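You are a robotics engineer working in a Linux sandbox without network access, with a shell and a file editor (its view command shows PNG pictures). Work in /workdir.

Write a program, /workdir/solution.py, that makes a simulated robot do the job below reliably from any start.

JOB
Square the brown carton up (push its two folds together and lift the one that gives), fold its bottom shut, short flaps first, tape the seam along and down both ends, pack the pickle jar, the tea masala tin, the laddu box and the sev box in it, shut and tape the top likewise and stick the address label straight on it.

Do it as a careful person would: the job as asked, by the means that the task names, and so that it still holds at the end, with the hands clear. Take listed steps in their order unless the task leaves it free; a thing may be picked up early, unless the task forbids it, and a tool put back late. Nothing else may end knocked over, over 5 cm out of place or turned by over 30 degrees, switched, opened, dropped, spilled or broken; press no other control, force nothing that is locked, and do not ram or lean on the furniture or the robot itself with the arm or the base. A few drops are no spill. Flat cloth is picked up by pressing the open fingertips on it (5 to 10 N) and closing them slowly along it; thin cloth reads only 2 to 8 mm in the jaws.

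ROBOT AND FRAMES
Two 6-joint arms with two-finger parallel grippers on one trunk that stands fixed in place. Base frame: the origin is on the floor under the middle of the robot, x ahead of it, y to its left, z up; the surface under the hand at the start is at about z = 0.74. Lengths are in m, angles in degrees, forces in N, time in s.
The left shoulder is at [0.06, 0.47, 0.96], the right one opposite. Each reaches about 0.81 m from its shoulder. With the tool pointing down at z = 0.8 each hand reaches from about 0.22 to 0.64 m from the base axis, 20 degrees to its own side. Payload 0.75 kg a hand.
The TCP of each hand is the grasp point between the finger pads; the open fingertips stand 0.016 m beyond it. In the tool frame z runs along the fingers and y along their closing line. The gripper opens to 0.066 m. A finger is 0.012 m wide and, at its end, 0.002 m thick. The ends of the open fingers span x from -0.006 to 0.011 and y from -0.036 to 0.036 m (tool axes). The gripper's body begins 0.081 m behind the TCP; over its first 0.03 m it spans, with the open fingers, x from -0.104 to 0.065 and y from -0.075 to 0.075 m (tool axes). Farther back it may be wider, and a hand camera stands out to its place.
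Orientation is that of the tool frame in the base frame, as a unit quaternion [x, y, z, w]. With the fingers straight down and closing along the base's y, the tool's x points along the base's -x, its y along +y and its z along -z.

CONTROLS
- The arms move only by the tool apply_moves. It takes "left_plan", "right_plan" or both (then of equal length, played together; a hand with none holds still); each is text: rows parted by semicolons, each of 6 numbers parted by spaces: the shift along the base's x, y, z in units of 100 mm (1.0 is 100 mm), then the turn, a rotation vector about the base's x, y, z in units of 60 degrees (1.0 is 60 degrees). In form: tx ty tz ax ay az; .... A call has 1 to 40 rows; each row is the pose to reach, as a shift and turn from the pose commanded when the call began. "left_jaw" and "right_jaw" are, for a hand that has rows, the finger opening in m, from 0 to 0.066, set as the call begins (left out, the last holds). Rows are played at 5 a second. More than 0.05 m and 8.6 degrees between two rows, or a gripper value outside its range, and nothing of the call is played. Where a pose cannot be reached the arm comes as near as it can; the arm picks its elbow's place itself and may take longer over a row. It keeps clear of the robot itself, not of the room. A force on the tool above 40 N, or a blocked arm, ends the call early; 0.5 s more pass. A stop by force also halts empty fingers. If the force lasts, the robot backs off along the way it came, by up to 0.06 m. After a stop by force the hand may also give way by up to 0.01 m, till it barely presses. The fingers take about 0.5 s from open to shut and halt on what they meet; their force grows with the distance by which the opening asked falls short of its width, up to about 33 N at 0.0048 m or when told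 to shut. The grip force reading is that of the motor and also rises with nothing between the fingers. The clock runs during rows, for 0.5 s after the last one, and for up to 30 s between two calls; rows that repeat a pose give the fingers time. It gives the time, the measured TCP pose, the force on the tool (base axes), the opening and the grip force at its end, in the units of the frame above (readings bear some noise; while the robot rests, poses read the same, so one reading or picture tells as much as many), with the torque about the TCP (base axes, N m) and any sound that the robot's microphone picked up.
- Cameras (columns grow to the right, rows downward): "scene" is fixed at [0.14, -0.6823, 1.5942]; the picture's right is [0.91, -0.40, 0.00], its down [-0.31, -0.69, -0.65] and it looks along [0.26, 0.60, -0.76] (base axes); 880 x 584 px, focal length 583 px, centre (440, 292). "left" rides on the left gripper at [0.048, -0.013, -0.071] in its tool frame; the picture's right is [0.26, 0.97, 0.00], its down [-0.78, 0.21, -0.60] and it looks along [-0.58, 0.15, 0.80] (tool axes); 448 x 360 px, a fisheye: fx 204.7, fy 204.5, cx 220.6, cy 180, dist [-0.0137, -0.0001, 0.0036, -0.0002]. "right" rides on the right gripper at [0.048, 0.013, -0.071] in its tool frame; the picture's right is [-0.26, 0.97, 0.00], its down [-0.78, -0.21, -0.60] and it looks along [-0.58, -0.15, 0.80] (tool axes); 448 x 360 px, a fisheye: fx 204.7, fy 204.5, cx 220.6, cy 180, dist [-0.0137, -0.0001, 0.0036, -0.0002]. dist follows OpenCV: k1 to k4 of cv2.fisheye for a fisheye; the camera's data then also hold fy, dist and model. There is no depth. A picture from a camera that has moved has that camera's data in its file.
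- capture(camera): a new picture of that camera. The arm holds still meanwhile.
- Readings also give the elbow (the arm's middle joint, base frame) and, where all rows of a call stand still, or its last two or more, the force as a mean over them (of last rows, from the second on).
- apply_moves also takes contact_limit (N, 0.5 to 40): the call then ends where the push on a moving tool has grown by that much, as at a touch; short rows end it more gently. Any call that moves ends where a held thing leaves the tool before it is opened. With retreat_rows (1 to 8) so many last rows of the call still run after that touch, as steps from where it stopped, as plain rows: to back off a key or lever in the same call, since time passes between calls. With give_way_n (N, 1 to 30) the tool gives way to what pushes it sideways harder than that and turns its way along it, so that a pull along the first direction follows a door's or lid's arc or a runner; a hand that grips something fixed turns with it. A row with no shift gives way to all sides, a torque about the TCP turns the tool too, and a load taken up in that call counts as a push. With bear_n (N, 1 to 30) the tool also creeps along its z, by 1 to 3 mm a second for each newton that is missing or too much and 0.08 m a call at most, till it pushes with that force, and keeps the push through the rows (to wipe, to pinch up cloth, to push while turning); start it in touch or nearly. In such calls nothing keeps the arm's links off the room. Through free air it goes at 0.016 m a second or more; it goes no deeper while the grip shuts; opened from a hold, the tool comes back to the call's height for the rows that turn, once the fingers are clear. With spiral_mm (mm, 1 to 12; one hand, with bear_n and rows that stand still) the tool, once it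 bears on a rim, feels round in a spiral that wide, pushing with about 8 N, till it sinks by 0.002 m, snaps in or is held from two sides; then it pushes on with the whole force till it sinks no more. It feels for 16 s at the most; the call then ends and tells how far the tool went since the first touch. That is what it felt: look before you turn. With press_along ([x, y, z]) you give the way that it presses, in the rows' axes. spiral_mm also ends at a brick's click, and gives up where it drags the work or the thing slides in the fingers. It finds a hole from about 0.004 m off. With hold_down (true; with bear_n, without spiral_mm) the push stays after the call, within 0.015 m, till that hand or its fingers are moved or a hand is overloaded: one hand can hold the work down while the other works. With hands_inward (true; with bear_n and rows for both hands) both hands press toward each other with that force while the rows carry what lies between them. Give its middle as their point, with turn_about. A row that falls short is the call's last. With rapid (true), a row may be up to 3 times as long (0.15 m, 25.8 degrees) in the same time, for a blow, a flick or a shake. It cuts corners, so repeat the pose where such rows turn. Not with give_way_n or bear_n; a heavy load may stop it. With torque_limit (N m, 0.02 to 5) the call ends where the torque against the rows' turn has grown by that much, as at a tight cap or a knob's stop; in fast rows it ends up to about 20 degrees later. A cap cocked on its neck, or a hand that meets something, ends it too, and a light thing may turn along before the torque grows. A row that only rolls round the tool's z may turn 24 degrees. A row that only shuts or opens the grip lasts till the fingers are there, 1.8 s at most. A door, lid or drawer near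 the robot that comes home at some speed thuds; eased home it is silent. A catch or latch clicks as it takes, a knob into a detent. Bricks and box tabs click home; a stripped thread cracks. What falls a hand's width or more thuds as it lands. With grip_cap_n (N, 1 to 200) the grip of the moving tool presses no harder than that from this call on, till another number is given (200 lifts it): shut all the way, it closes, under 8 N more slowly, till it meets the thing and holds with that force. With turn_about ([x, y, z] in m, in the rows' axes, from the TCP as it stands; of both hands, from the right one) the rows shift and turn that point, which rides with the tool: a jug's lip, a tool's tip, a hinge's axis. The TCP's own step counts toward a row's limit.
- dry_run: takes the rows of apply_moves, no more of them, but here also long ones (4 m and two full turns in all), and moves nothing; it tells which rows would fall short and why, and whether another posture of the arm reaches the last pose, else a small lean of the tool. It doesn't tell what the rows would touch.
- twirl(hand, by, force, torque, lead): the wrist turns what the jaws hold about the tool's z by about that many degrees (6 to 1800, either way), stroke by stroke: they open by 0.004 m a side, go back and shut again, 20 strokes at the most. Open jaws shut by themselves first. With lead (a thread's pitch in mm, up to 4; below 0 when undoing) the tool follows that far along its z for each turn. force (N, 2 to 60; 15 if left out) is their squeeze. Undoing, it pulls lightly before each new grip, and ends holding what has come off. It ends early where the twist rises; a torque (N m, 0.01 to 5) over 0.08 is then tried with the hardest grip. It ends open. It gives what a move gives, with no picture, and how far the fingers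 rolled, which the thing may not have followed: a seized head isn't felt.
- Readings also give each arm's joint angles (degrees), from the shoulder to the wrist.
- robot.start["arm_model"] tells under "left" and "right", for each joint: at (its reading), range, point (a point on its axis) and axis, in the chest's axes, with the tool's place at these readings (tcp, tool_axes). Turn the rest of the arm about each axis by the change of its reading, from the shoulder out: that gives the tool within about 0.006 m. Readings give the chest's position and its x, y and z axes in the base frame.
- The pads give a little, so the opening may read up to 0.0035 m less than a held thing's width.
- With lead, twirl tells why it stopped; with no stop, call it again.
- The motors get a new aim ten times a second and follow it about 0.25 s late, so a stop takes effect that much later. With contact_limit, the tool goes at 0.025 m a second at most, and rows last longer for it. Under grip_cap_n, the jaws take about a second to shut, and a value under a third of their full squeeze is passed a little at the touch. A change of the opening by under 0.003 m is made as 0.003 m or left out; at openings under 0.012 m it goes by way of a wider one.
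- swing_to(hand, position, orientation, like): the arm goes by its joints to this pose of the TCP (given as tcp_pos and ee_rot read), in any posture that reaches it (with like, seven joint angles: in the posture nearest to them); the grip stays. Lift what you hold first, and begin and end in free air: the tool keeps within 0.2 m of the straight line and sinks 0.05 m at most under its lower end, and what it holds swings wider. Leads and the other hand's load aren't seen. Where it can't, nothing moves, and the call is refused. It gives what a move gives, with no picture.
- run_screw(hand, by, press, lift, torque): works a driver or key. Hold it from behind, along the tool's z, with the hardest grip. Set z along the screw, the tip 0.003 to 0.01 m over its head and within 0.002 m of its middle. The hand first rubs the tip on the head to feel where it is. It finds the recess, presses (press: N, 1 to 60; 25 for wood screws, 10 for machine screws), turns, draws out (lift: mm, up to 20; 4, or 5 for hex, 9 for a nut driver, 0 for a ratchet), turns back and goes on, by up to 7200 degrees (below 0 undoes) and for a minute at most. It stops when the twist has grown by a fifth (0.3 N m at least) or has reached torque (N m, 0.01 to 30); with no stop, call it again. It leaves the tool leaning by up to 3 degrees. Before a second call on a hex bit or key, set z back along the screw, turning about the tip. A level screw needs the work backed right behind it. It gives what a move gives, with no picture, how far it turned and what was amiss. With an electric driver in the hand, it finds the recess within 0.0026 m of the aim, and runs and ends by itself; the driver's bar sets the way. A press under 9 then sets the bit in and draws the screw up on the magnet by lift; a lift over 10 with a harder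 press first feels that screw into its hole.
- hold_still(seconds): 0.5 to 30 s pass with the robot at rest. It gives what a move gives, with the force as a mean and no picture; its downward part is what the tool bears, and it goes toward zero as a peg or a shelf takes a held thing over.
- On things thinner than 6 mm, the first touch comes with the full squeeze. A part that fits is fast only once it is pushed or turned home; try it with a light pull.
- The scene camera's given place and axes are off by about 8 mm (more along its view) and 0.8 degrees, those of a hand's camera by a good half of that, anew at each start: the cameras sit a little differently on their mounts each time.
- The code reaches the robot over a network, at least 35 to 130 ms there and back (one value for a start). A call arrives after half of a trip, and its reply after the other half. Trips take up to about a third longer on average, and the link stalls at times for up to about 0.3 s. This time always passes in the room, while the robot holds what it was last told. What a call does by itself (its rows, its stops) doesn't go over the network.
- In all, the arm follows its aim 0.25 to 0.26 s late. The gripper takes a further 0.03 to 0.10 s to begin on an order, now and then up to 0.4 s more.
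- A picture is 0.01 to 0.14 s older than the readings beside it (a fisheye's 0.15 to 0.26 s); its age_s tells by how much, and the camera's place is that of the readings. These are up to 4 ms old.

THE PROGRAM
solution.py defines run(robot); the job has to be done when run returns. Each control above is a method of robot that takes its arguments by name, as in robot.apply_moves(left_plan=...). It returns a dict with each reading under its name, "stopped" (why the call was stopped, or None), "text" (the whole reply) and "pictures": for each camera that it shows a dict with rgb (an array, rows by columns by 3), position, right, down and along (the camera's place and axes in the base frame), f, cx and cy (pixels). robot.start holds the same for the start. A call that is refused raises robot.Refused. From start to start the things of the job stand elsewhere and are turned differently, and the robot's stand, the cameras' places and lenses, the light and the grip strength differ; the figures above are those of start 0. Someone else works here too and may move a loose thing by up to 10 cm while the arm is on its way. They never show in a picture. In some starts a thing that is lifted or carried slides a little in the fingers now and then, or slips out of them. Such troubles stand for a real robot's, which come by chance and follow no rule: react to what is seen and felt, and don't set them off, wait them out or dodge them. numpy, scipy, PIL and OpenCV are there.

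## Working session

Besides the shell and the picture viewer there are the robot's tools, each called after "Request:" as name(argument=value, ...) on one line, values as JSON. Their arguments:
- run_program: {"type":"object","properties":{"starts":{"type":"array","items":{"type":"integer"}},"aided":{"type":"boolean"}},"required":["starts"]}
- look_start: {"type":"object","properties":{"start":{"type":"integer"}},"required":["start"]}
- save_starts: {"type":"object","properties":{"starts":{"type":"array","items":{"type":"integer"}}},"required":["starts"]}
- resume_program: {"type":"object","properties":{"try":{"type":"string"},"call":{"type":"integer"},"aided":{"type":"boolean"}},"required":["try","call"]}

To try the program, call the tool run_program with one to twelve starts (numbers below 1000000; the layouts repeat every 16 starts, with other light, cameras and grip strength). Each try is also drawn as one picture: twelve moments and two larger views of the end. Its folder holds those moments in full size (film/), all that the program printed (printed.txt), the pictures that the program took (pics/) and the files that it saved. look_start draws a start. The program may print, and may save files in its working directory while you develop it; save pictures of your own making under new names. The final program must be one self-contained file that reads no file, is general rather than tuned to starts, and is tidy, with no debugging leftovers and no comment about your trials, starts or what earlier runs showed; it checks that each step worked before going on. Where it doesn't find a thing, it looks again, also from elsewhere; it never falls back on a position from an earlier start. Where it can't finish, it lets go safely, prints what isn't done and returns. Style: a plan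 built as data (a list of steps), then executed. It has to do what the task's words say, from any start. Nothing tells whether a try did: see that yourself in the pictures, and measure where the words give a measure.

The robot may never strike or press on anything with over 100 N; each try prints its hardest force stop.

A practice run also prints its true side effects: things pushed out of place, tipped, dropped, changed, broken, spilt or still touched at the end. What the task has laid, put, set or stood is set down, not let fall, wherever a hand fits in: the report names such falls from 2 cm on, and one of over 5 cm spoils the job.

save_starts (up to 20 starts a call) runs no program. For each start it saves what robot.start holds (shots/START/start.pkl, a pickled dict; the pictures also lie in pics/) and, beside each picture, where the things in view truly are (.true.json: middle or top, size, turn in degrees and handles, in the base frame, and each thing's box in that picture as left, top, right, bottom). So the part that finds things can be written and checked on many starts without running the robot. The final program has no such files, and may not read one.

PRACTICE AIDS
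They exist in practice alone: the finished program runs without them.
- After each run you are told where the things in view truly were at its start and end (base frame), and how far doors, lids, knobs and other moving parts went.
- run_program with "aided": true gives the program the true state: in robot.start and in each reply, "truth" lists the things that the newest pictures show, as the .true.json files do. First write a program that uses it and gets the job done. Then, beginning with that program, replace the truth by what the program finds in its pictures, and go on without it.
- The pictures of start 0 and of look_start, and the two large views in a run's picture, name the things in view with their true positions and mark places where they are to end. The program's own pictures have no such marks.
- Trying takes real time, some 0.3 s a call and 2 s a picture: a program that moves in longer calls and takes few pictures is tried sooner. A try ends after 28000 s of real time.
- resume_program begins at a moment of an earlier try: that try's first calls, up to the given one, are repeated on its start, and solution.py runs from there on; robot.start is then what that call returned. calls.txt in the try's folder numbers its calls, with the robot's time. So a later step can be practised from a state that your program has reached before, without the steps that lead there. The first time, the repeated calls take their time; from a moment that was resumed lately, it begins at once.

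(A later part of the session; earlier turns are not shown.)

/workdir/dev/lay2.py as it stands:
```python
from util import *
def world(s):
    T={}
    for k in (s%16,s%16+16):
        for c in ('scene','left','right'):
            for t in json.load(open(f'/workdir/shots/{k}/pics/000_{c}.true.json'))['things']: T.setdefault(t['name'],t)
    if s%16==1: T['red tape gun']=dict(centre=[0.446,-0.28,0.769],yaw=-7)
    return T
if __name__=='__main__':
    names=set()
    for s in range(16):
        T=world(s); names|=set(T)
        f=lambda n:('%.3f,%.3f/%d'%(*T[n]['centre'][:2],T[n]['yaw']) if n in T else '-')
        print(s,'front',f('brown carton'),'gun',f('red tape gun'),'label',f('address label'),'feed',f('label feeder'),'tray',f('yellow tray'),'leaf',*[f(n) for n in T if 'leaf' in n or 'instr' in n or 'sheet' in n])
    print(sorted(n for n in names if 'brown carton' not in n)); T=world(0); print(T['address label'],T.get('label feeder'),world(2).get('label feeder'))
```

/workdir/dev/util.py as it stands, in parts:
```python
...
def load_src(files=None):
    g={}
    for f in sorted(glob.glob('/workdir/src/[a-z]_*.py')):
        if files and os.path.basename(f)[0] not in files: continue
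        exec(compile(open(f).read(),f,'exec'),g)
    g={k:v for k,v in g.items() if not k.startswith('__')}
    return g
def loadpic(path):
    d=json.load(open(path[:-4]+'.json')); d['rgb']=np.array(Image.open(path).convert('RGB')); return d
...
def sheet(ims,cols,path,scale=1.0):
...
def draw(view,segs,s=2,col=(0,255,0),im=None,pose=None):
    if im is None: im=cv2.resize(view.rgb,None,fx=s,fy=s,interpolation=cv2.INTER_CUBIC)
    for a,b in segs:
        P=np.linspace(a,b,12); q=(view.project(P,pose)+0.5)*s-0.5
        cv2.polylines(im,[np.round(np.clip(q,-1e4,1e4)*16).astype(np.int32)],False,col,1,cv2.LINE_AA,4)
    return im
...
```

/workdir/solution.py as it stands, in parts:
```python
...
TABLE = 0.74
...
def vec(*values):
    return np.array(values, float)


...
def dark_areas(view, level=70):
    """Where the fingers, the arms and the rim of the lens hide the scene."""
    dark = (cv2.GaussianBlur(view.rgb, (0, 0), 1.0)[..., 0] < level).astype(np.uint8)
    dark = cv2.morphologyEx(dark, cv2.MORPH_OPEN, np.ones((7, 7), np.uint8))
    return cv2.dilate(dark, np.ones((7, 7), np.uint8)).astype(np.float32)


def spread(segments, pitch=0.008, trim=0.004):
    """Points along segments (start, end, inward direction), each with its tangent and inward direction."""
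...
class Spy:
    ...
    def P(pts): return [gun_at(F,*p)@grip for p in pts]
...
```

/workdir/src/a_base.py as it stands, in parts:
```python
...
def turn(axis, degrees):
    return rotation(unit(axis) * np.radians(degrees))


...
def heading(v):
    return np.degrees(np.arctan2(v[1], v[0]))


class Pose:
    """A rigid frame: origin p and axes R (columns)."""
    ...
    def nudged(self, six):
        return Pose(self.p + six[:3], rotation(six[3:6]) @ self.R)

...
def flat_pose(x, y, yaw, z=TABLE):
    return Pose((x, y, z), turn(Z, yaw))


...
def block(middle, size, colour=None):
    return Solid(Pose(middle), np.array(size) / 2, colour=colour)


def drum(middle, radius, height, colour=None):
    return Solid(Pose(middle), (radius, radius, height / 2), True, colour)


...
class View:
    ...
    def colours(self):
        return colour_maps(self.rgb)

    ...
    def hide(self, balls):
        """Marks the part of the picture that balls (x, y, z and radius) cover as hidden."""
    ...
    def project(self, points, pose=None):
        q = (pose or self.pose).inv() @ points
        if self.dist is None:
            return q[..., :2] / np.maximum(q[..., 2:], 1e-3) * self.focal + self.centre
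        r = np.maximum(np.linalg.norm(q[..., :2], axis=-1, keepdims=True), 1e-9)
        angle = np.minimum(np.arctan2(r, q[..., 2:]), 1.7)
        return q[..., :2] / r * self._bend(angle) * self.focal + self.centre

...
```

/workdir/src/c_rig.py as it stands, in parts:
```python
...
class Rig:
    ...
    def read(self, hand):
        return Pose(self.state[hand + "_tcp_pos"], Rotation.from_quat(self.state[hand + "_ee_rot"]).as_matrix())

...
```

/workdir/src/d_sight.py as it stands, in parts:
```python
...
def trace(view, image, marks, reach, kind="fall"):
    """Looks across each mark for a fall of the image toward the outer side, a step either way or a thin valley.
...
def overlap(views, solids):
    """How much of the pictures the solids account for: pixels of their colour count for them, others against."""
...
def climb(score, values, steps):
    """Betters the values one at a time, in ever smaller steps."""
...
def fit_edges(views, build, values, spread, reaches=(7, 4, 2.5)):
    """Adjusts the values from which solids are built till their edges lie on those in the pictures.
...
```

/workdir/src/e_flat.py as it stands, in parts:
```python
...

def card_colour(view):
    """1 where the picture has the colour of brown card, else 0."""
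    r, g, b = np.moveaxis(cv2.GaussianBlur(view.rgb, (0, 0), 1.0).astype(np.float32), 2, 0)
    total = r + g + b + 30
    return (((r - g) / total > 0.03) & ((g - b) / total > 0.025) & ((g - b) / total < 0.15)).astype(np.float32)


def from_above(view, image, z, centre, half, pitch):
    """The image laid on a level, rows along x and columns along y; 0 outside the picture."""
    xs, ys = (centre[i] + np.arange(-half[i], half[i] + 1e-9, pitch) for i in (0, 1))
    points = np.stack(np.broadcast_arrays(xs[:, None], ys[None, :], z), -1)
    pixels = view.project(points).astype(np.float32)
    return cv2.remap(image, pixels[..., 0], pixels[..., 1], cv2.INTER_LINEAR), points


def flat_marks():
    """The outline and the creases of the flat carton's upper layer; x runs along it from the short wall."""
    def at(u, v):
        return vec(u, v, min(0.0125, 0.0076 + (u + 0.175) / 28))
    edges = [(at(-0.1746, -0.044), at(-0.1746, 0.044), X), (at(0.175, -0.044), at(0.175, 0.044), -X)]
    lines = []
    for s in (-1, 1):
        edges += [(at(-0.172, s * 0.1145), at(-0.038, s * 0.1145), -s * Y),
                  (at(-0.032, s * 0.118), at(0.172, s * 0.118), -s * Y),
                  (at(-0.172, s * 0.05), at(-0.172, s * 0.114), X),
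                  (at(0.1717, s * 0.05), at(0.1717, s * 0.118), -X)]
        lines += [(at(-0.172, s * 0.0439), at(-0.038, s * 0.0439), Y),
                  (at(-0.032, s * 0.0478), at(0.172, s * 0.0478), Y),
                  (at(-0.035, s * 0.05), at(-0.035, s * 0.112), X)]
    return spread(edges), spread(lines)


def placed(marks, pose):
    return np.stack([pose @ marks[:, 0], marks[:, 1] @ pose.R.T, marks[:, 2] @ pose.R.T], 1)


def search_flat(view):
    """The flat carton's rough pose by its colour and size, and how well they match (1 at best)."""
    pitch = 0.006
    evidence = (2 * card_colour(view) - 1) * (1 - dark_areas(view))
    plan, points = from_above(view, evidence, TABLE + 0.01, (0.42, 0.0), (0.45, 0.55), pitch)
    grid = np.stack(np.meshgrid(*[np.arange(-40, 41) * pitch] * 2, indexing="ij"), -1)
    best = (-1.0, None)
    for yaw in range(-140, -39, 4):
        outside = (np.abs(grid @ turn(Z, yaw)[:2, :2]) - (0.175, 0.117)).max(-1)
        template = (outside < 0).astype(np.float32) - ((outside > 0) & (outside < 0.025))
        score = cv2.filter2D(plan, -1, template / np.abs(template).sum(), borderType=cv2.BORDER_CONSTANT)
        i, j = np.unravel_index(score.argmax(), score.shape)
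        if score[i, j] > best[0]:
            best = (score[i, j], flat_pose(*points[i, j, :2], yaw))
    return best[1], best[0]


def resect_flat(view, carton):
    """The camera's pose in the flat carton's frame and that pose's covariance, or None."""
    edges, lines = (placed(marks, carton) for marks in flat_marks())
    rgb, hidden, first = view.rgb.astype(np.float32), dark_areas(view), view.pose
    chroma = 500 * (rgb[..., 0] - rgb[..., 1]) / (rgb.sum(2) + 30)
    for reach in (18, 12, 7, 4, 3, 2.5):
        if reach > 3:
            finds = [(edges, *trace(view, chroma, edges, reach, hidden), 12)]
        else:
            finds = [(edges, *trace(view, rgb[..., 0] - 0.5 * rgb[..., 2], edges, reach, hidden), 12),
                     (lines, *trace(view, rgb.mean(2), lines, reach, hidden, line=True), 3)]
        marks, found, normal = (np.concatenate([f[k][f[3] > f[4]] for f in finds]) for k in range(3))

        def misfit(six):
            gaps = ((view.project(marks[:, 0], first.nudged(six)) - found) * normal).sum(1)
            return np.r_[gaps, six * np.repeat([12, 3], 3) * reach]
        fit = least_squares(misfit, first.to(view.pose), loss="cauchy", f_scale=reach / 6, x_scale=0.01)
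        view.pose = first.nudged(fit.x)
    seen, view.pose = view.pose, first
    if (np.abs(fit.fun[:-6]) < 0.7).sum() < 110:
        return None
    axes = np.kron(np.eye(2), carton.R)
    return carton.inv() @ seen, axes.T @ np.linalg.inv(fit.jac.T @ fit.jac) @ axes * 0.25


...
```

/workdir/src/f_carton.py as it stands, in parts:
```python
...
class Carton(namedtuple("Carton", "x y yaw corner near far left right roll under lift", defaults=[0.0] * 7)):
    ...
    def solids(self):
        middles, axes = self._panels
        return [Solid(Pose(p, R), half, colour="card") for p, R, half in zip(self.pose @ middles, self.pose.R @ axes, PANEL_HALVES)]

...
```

```bash
cd /workdir; cat > src/g_things.py <<'E'


# ---------------------------------------------------------------- the other things

JAR, TIN, LADDU, SEV = GOODS = ("pickle jar", "tea masala tin", "laddu box", "sev box")
GUN, LABEL = "tape gun", "address label"
TRAY = TABLE + 0.004
LABEL_SIZE = vec(0.114, 0.076, 0.0006)

# The hand that looks after a thing, the height of its frame at rest, the turns it may have and its parts from the bottom up.
Thing = namedtuple("Thing", "hand level yaws parts")
THINGS = {
    JAR: Thing("left", TRAY + 0.036, [0], [drum((0, 0, 0), 0.026, 0.072), drum((0, 0, 0.029), 0.0225, 0.014, "red")]),
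    TIN: Thing("left", TRAY + 0.035, [0], [drum((0, 0, 0), 0.028, 0.07, "green")]),
    LADDU: Thing("left", TRAY + 0.02, [0, 60, 120], [block((0, 0, 0), (0.05, 0.085, 0.04), "pink")]),
    SEV: Thing("left", TRAY + 0.0225, [0, 60, 120], [block((0, 0, 0), (0.045, 0.08, 0.045), "blue")]),
    GUN: Thing("right", TABLE + 0.029, [-30, -10, 10, 30], [
        block((-0.062, 0.005, 0), (0.15, 0.05, 0.058)), block((-0.232, 0.033, 0), (0.12, 0.022, 0.035), "red"),
        drum((-0.109, 0.055, 0), 0.052, 0.048, "orange"), drum((-0.109, 0.055, 0.0245), 0.037, 0.002, "red")]),
    LABEL: Thing("right", TABLE + 0.075, [-30, -10, 10, 30], [
        block((0.026, 0, -0.038), (0.118, 0.12, 0.074), "dark"), block((0, 0, 0), LABEL_SIZE, "white")]),
}
ZONES = {"left": ((0.46, 0.33), (0.2, 0.26)), "right": ((0.48, -0.38), (0.26, 0.26))}


def parts_at(name, pose):
    return [part.placed(pose) for part in THINGS[name].parts]


def find_thing(views, name, near=None):
    """Where a thing rests, near a pose or anywhere on its side of the table, and how well it fits there."""
    thing = THINGS[name]

    def build(values):
        return parts_at(name, flat_pose(*values, thing.level))

    def score(values):
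        return overlap(views, build(values))
    middle, half = (near.p, (0.12, 0.12)) if near else ZONES[thing.hand]
    grid = product(*(middle[i] + np.arange(-half[i], half[i] + 0.001, 0.03) for i in (0, 1)), thing.yaws)
    rough = max((climb(score, start, (0.015, 0.015, 15)) for start in sorted(grid, key=score)[-4:]), key=lambda c: c[1])[0]
    values, quality = fit_edges(views, build, rough, vec(0.01, 0.01, 10))
    return flat_pose(*values, thing.level), quality


def find_held(view, name, expected, spread):
    """The pose of a thing in the hand, given how far it may have shifted and turned in its own axes."""
    def pose(values):
        return expected @ Pose().nudged(values)
    rough = climb(lambda values: overlap([view], parts_at(name, pose(values))) - 3 * np.sum((values / spread) ** 2),
                  np.zeros(6), spread)[0]
    values, quality = fit_edges([view], lambda values: parts_at(name, pose(values)), rough, spread)
    return pose(values), quality


def find_table_edge(views):
    """A point of the table's front edge and the direction from it across the table."""
    edge = []
    for view in views:
        table, points = from_above(view, view.colours["table"] * (1 - view.hidden), TABLE, (0.29, 0.0), (0.13, 0.4), 0.004)
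        seen = from_above(view, 1.0 - view.hidden, TABLE, (0.29, 0.0), (0.13, 0.4), 0.004)[0] > 0.99
        for column, shown, line in zip(table.T > 0.5, seen.T, points.swapaxes(0, 1)):
            first = int(np.argmax(np.convolve(column, np.ones(5), "valid") == 5))
            if first > 3 and shown[first - 4:first].all():
                edge.append(line[first])
    if len(edge) < 20:
        return None
    edge = np.array(edge)
    lines = [Pose(point, turn(Z, yaw)) for point in edge[::4] for yaw in np.arange(-20, 20.1, 2)]
    return max(lines, key=lambda line: (np.abs((edge - line.p) @ line.R[:, 0]) < 0.005).sum())
E
python3 - <<'E'
p='/workdir/src/e_flat.py'; s=open(p).read()
i=s.index('def card_colour'); j=s.index('def from_above')
s=s[:i]+s[j:]
s=s.replace('''    return cv2.remap(image, pixels''','''    return cv2.remap(image.astype(np.float32), pixels''')
i=s.index('def placed'); j=s.index('def search_flat')
s=s[:i]+s[j:]
s=s.replace('''def flat_marks():''','''def along(segments):
    """Marks along segments, each given by its start, its end and the inward direction."""
    marks = []
    for a, b, inward in segments:
        length = np.linalg.norm(b - a)
        marks += [(a + (b - a) * t / length, (b - a) / length, inward)
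                  for t in np.linspace(0.004, length - 0.004, int(length / 0.008))]
    return np.array(marks)


def flat_marks():''').replace('return spread(edges), spread(lines)','return along(edges), along(lines)')
s=s.replace('''(2 * card_colour(view) - 1) * (1 - dark_areas(view))''','''(2 * view.colours["card"] - 1) * (1 - view.hidden)''')
s=s.replace('''    rgb, hidden, first = view.rgb.astype(np.float32), dark_areas(view), view.pose
    chroma = 500 * (rgb[..., 0] - rgb[..., 1]) / (rgb.sum(2) + 30)
''','''    rgb, first = view.rgb.astype(np.float32), view.pose
''').replace('''trace(view, chroma, edges, reach, hidden), 12)''','''trace(view, view.colours["card"], edges, reach), 0.1)''')
s=s.replace('''edges, reach, hidden), 12),''','''edges, reach), 12),''').replace('lines, reach, hidden, line=True)','lines, reach, "valley")')
open(p,'w').write(s)
p='/workdir/dev/util.py'; s=open(p).read()
s+='''
def overlay(view,solids,s=2,im=None,col=(0,255,0),G=None):
    if im is None:
        im=view.rgb.copy(); h=view.hidden>0; im[h]=(im[h]*0.6+np.array([60,0,60])).astype(np.uint8)
        im=cv2.resize(im,None,fx=s,fy=s,interpolation=cv2.INTER_CUBIC)
    for i,marks,found,normal,w in G['edge_finds'](view,solids,2.5):
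        q=(view.project(solids[i].pose@marks)+0.5)*s-0.5
        for a,ww in zip(q,w):
            if np.isfinite(ww): cv2.circle(im,tuple(np.round(a*16).astype(int)),16,col if ww>0.6 else (0,255,255) if ww>0.2 else (255,0,255),-1,cv2.LINE_AA,4)
    return im
def start_view(s,c,G):
    v=G['View'](loadpic(f'/workdir/shots/{s}/pics/000_{c}.png')); st=pickle.load(open(f'/workdir/shots/{s}/start.pkl','rb'))
    for h in ('left','right'):
        q=np.delete(np.array(st[h+'_joint angles']),2); b=G['arm_balls'](h,q,G['hand_balls'](h,st[h+'_width'])); v.hide(b+[0,0,0,0.003])
    return v
'''
open(p,'w').write(s)
E
cd dev; cat > t_things.py <<'E'
from util import *
from lay2 import world
import time
G=load_src('abcdefg'); globals().update(G)
ims=[]
for s in map(int,sys.argv[1].split(',')):
    T=world(s); v=start_view(s,'left',G); im=None; out=[]
    for n in GOODS:
        t0=time.time(); P,q=find_thing([v],n); im=overlay(v,parts_at(n,P),im=im,G=G)
        out.append('%s %s q%.2f %.1fs'%(n[:3],((P.p-T[n]['centre'])*1000).round(0) if n in T else '?',q,time.time()-t0))
    ims.append(im); v=start_view(s,'scene',G); im=None
    for n in (GUN,LABEL):
        t0=time.time(); P,q=find_thing([v],n); im=overlay(v,parts_at(n,P),im=im,G=G,s=1.2)
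        out.append('%s %s %.0f q%.2f %.1fs'%(n[:3],P.p.round(3),heading(P.R[:,0]),q,time.time()-t0))
    E=find_table_edge([v]); draw(v,[(E@vec(0,-.5,0),E@vec(0,.5,0))],s=1.2,im=im)
    ims.append(im); print(s,' | '.join(out))
sheet(ims,2,'/workdir/tmp/a.png',0.9)
E
python3 t_things.py 7,10
```

```text
7 pic [-10.   3.   0.] q0.56 0.1s | tea [-6.  7.  0.] q0.66 0.1s | lad [ 173. -247.    0.] q0.00 0.1s | sev [ 266. -271.    0.] q0.00 0.1s | tap [ 0.61  -0.61   0.769] 30 q0.00 0.3s | add [ 0.4   -0.454  0.815] 4 q0.57 0.3s
10 pic [29.  3.  0.] q0.78 0.1s | tea [55.  3.  0.] q0.30 0.1s | lad [217. 155.   0.] q0.00 0.1s | sev [242. 248.   0.] q0.00 0.1s | tap [ 0.556 -0.438  0.769] -3 q0.44 0.4s | add [ 0.413 -0.543  0.815] -17 q0.70 0.3s
```

View /workdir/tmp/a.png

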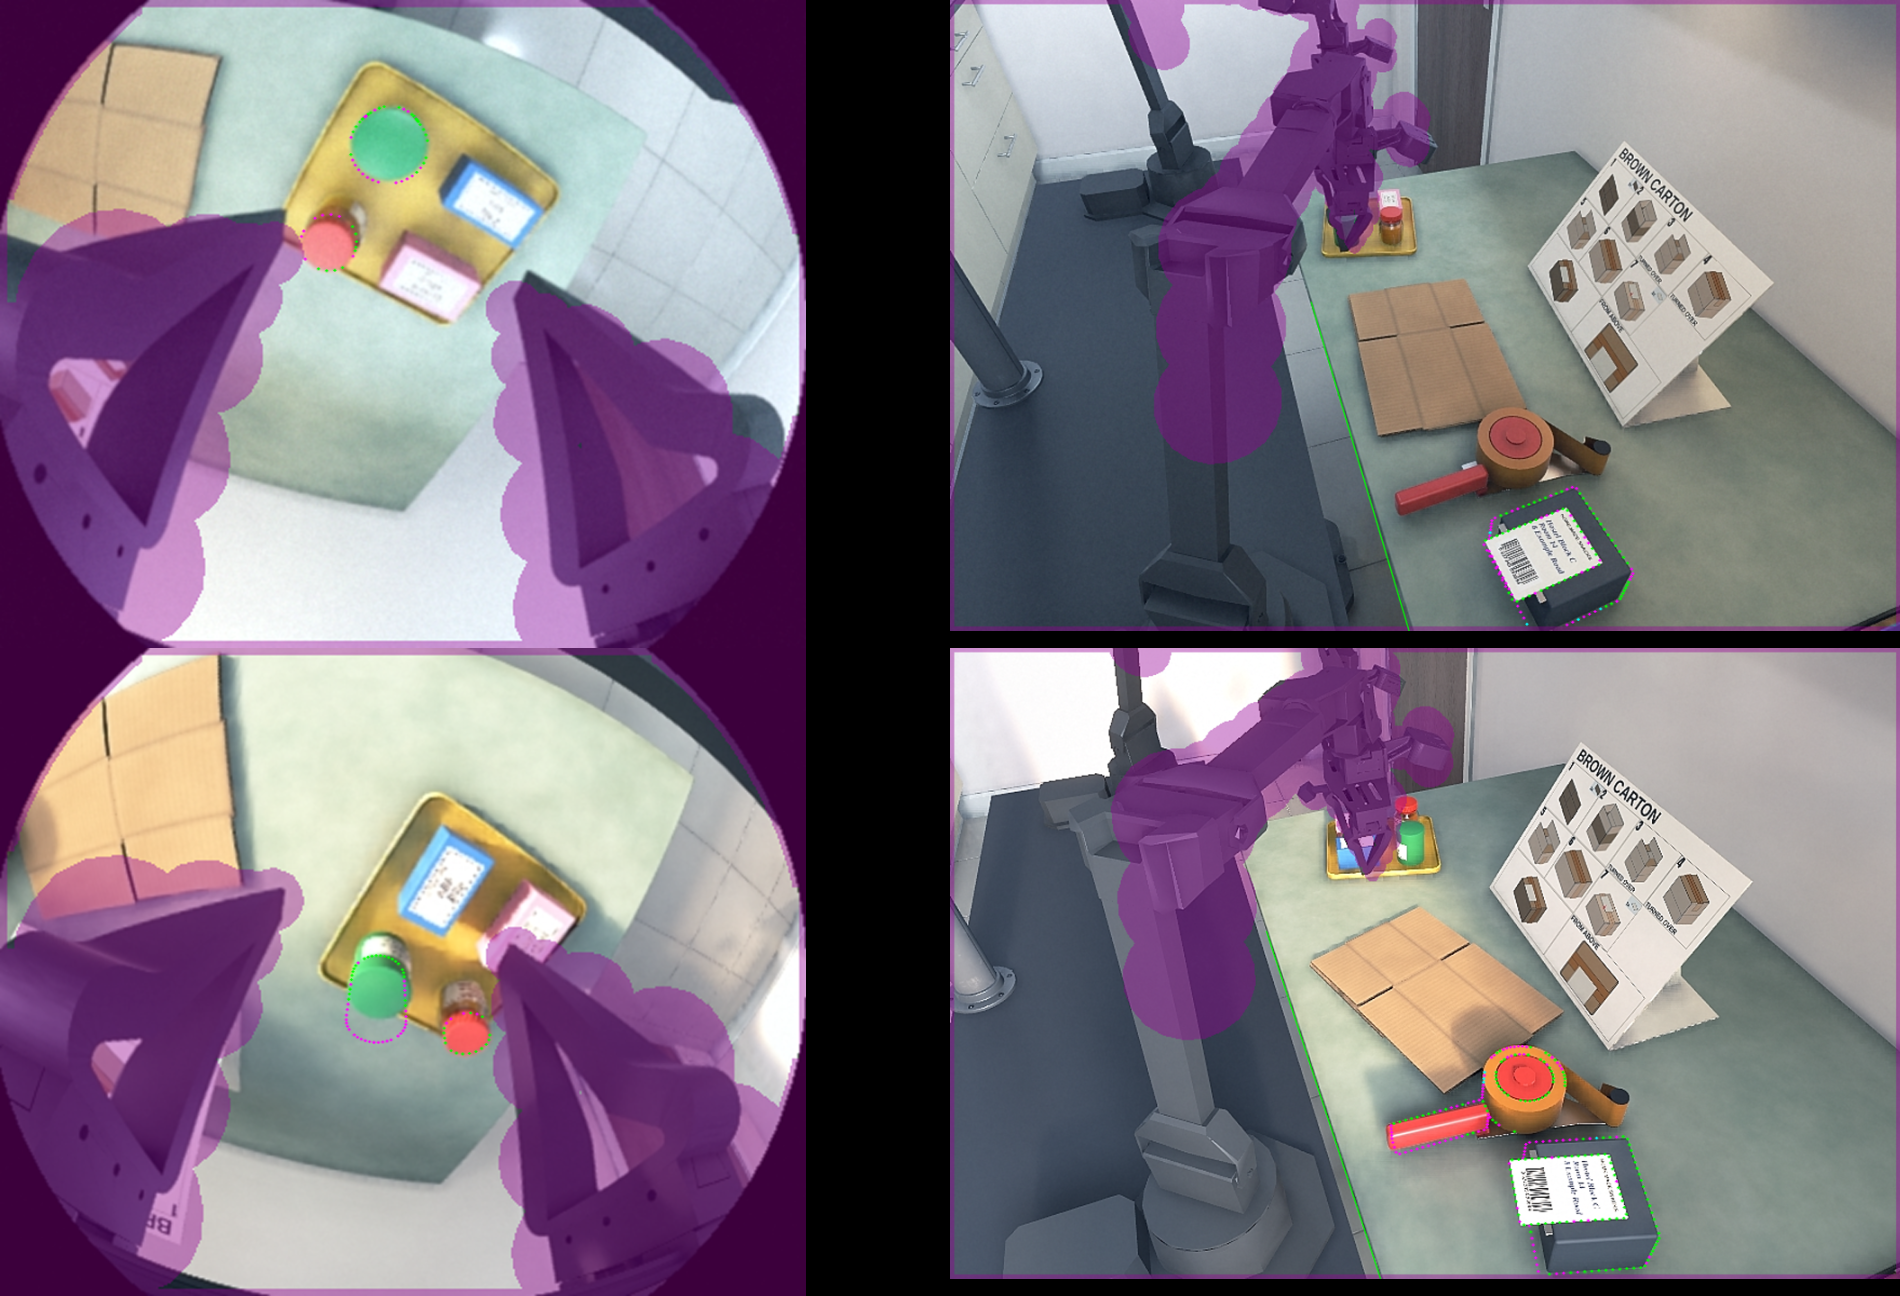

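```bash
cd /workdir; grep -h "GUN\|heard" runs/044_start1/log.txt runs/058_start1/log.txt | cut -c1-170 | head -60; grep -h "gun:" runs/042_start1/log.txt | cut -c1-150; cd dev; python3 show.py -r 042 -k right -s 1.3 -c 3; python3 show.py -r 058 -k left -s 1.3 -c 3 -o b
```

```text
  GUN near [142.   2. -46.] lean -7.8 side 0.6 inhand [7. 2. 2.] [8.3 0.1] w 0.0218 F [ 3.  5. -2.] Ty 0.08
  GUN near [126.   3. -50.] lean -7.8 side 0.6 inhand [7. 2. 2.] [8.3 0.3] w 0.0218 F [ 4.  7. -2.] Ty 0.13
  GUN press [118.   1. -53.] lean -4.6 side 1.0 inhand [8. 1. 2.] [8.1 3.8] w 0.0221 F [ 9.  7. -2.] Ty -0.61
  GUN up [116.   0. -26.] lean -4.6 side 1.0 inhand [8. 1. 1.] [7.8 3.5] w 0.0221 F [-1. -6. -8.] Ty -0.72
  GUN up [115.   1. -12.] lean -5.2 side 0.7 inhand [7. 1. 1.] [7.8 3.2] w 0.0221 F [-2. -6. -7.] Ty -0.53
  GUN corner [106.   6.  12.] lean 1.7 side 1.0 inhand [8. 1. 0.] [8.  0.8] w 0.0218 F [6. 6. 0.] Ty -0.15
  [170] {'heard': 'rip'}
  GUN top [71.  6. 15.] lean 1.7 side 1.0 inhand [8. 1. 0.] [7.4 1.2] w 0.0218 F [4. 5. 2.] Ty 0.21
  [172] {'heard': 'rip'}
  [177] {'heard': 'rip, rip, rip'}
  [178] {'heard': 'rip, rip'}
  GUN end [-92.   6.  12.] lean 54.2 side 0.6 inhand [ 8. -0. -4.] [6.5 0.9] w 0.0218 F [ 3. -4. -4.] Ty 0.11
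  GUN round [-126.    8.    2.] lean 58.8 side 0.9 inhand [ 8. -1. -4.] [ 6.9 -0.1] w 0.0218 F [ 6. -5. -4.] Ty 0.38
  [182] {'heard': 'snap, rip'}
  GUN round [-126.    8.  -32.] lean 54.9 side 1.5 inhand [ 9. -0. -4.] [ 7.2 -3.3] w 0.0223 F [-7.  5. -4.] Ty 0.73
  GUN down [-126.    7.  -63.] lean 54.3 side 1.5 inhand [ 9. -1. -4.] [ 7.3 -3.8] w 0.0223 F [-5.  1. -2.] Ty 0.75
  GUN tilt [-125.    8.  -59.] lean 43.8 side 1.3 inhand [ 9.  0. -4.] [ 7.7 -3.6] w 0.0223 F [-5.  5. -5.] Ty 0.4
  [189] {'heard': 'snap'}
  GUN tilt [-130.    8.  -57.] lean 34.3 side 1.4 inhand [ 9.  0. -3.] [ 8.1 -4.1] w 0.0223 F [-4.  6. -4.] Ty 0.34
  GUN tilt [-136.    6.  -52.] lean 26.7 side 0.8 inhand [ 9.  0. -3.] [ 7.7 -3.8] w 0.0223 F [-4.  6. -2.] Ty 0.24
  GUN away [-167.    6.  -55.] lean 36.8 side 0.9 inhand [10.  0. -4.] [ 7.4 -4.1] w 0.0223 F [ 4. -5. -5.] Ty 0.35
  GUN away [-178.    9.   44.] lean 37.2 side 0.8 inhand [ 9. -0. -4.] [ 7.4 -4. ] w 0.0223 F [ 4. -6. -7.] Ty 0.29
  GUN lift [133.   4. -17.] lean -13.5 side 1.0 inhand [9. 1. 3.] [7.9 0.7] w 0.0218 F [-6. -7. -8.] Ty -0.04
  [179] {'heard': 'snap'}
  GUN up 0.02 [117.  -3. -29.] lean -8.4 side 0.2 inhand [9. 1. 2.] [7.9 3.8] w 0.0223 F [-1. -6. -9.] Ty -0.7
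  [183] {'heard': 'rip'}
  [185] {'heard': 'rip'}
  GUN up 0.035 [116.  -4. -32.] lean -4.9 side 0.1 inhand [10.  1.  1.] [7.5 6.4] w 0.023 F [ 1. -5. -8.] Ty -0.97
  [187] {'heard': 'rip'}
  [189] {'heard': 'rip'}
  GUN up 0.048 [114.  -5. -31.] lean -3.8 side 0.7 inhand [9. 1. 1.] [7.8 6.3] w 0.0231 F [ 4. -5. -7.] Ty -1.36
  GUN off [86.  2. 28.] lean 1.7 side -0.4 inhand [11.  1.  0.] [7.3 1.4] w 0.0218 F [4. 7. 0.] Ty 0.13
  [194] {'heard': 'rip'}
  GUN press top [81.  4. 20.] lean 0.5 side 1.8 inhand [10.  1.  0.] [ 6.9 -0. ] w 0.0218 F [4. 4. 7.] Ty 0.19
  [196] {'heard': 'rip, rip'}
  GUN back [60.  3. 18.] lean -21.4 side 1.6 inhand [9. 2. 1.] [ 6.  -6.2] w 0.023 F [ 5.  4. 10.] Ty 0.97
  GUN back down [47.  1. 17.] lean -25.0 side 0.6 inhand [9. 2. 3.] [ 1.7 -9.1] w 0.0252 F [ 5.  3. 18.] Ty 1.81
  [200] {'heard': 'rip, snap'}
  GUN off [-151.    1.  -36.] lean 65.7 side 0.4 inhand [ 8. -1. -3.] [ 6.3 -0.1] w 0.0218 F [-1. -0. -3.] Ty 0.36
  [204] {'heard': 'rip'}
  GUN down 0.015 [-126.    2.  -85.] lean 59.4 side -0.0 inhand [ 9. -1. -3.] [ 6.8 -4.5] w 0.0224 F [-4. -0. -2.] Ty 0.75
  GUN down 0.03 [-124.    2.  -90.] lean 56.9 side 0.3 inhand [ 9.  0. -2.] [ 6.7 -6.1] w 0.0231 F [-8. -0. -2.] Ty 1.23
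  [211] {'heard': 'snap'}
  gun: handle err [ 2. -5.  3.] yaw -0.9 pitch -4.2 w 0.0218 F [ 2.4  3.5 -7.2] [-0.1, 0.26, -0.05]
  gun: handle err [ 8.  2. 12.] yaw 0.2 pitch -3.9 w 0.0218 F [-7.7 -3.4 -7.2] [0.09, -0.03, -0.04]
  gun: handle err [ 6.  2. 11.] yaw 0.1 pitch -3.9 w 0.0218 F [ 7.5  2.7 -2.4] [-0.06, 0.14, 0.03]
  gun: handle err [ 6.  1. 11.] yaw -0.3 pitch -4.0 w 0.0218 F [ 7.6  2.1 -3. ] [-0.07, -0.09, 0.05]
  gun: handle err [ 6.  1. 12.] yaw 0.5 pitch -4.4 w 0.0218 F [-0.6 -1.  -6.5] [0.0, -0.17, -0.05]
  gun: handle err [ 7. -5. 10.] yaw 6.5 pitch -3.7 w 0.0231 F [10.7  1.2 -2.3] [-0.38, -0.74, 0.04]
/workdir/runs/042_start1 2
/workdir/runs/058_start1 1
```

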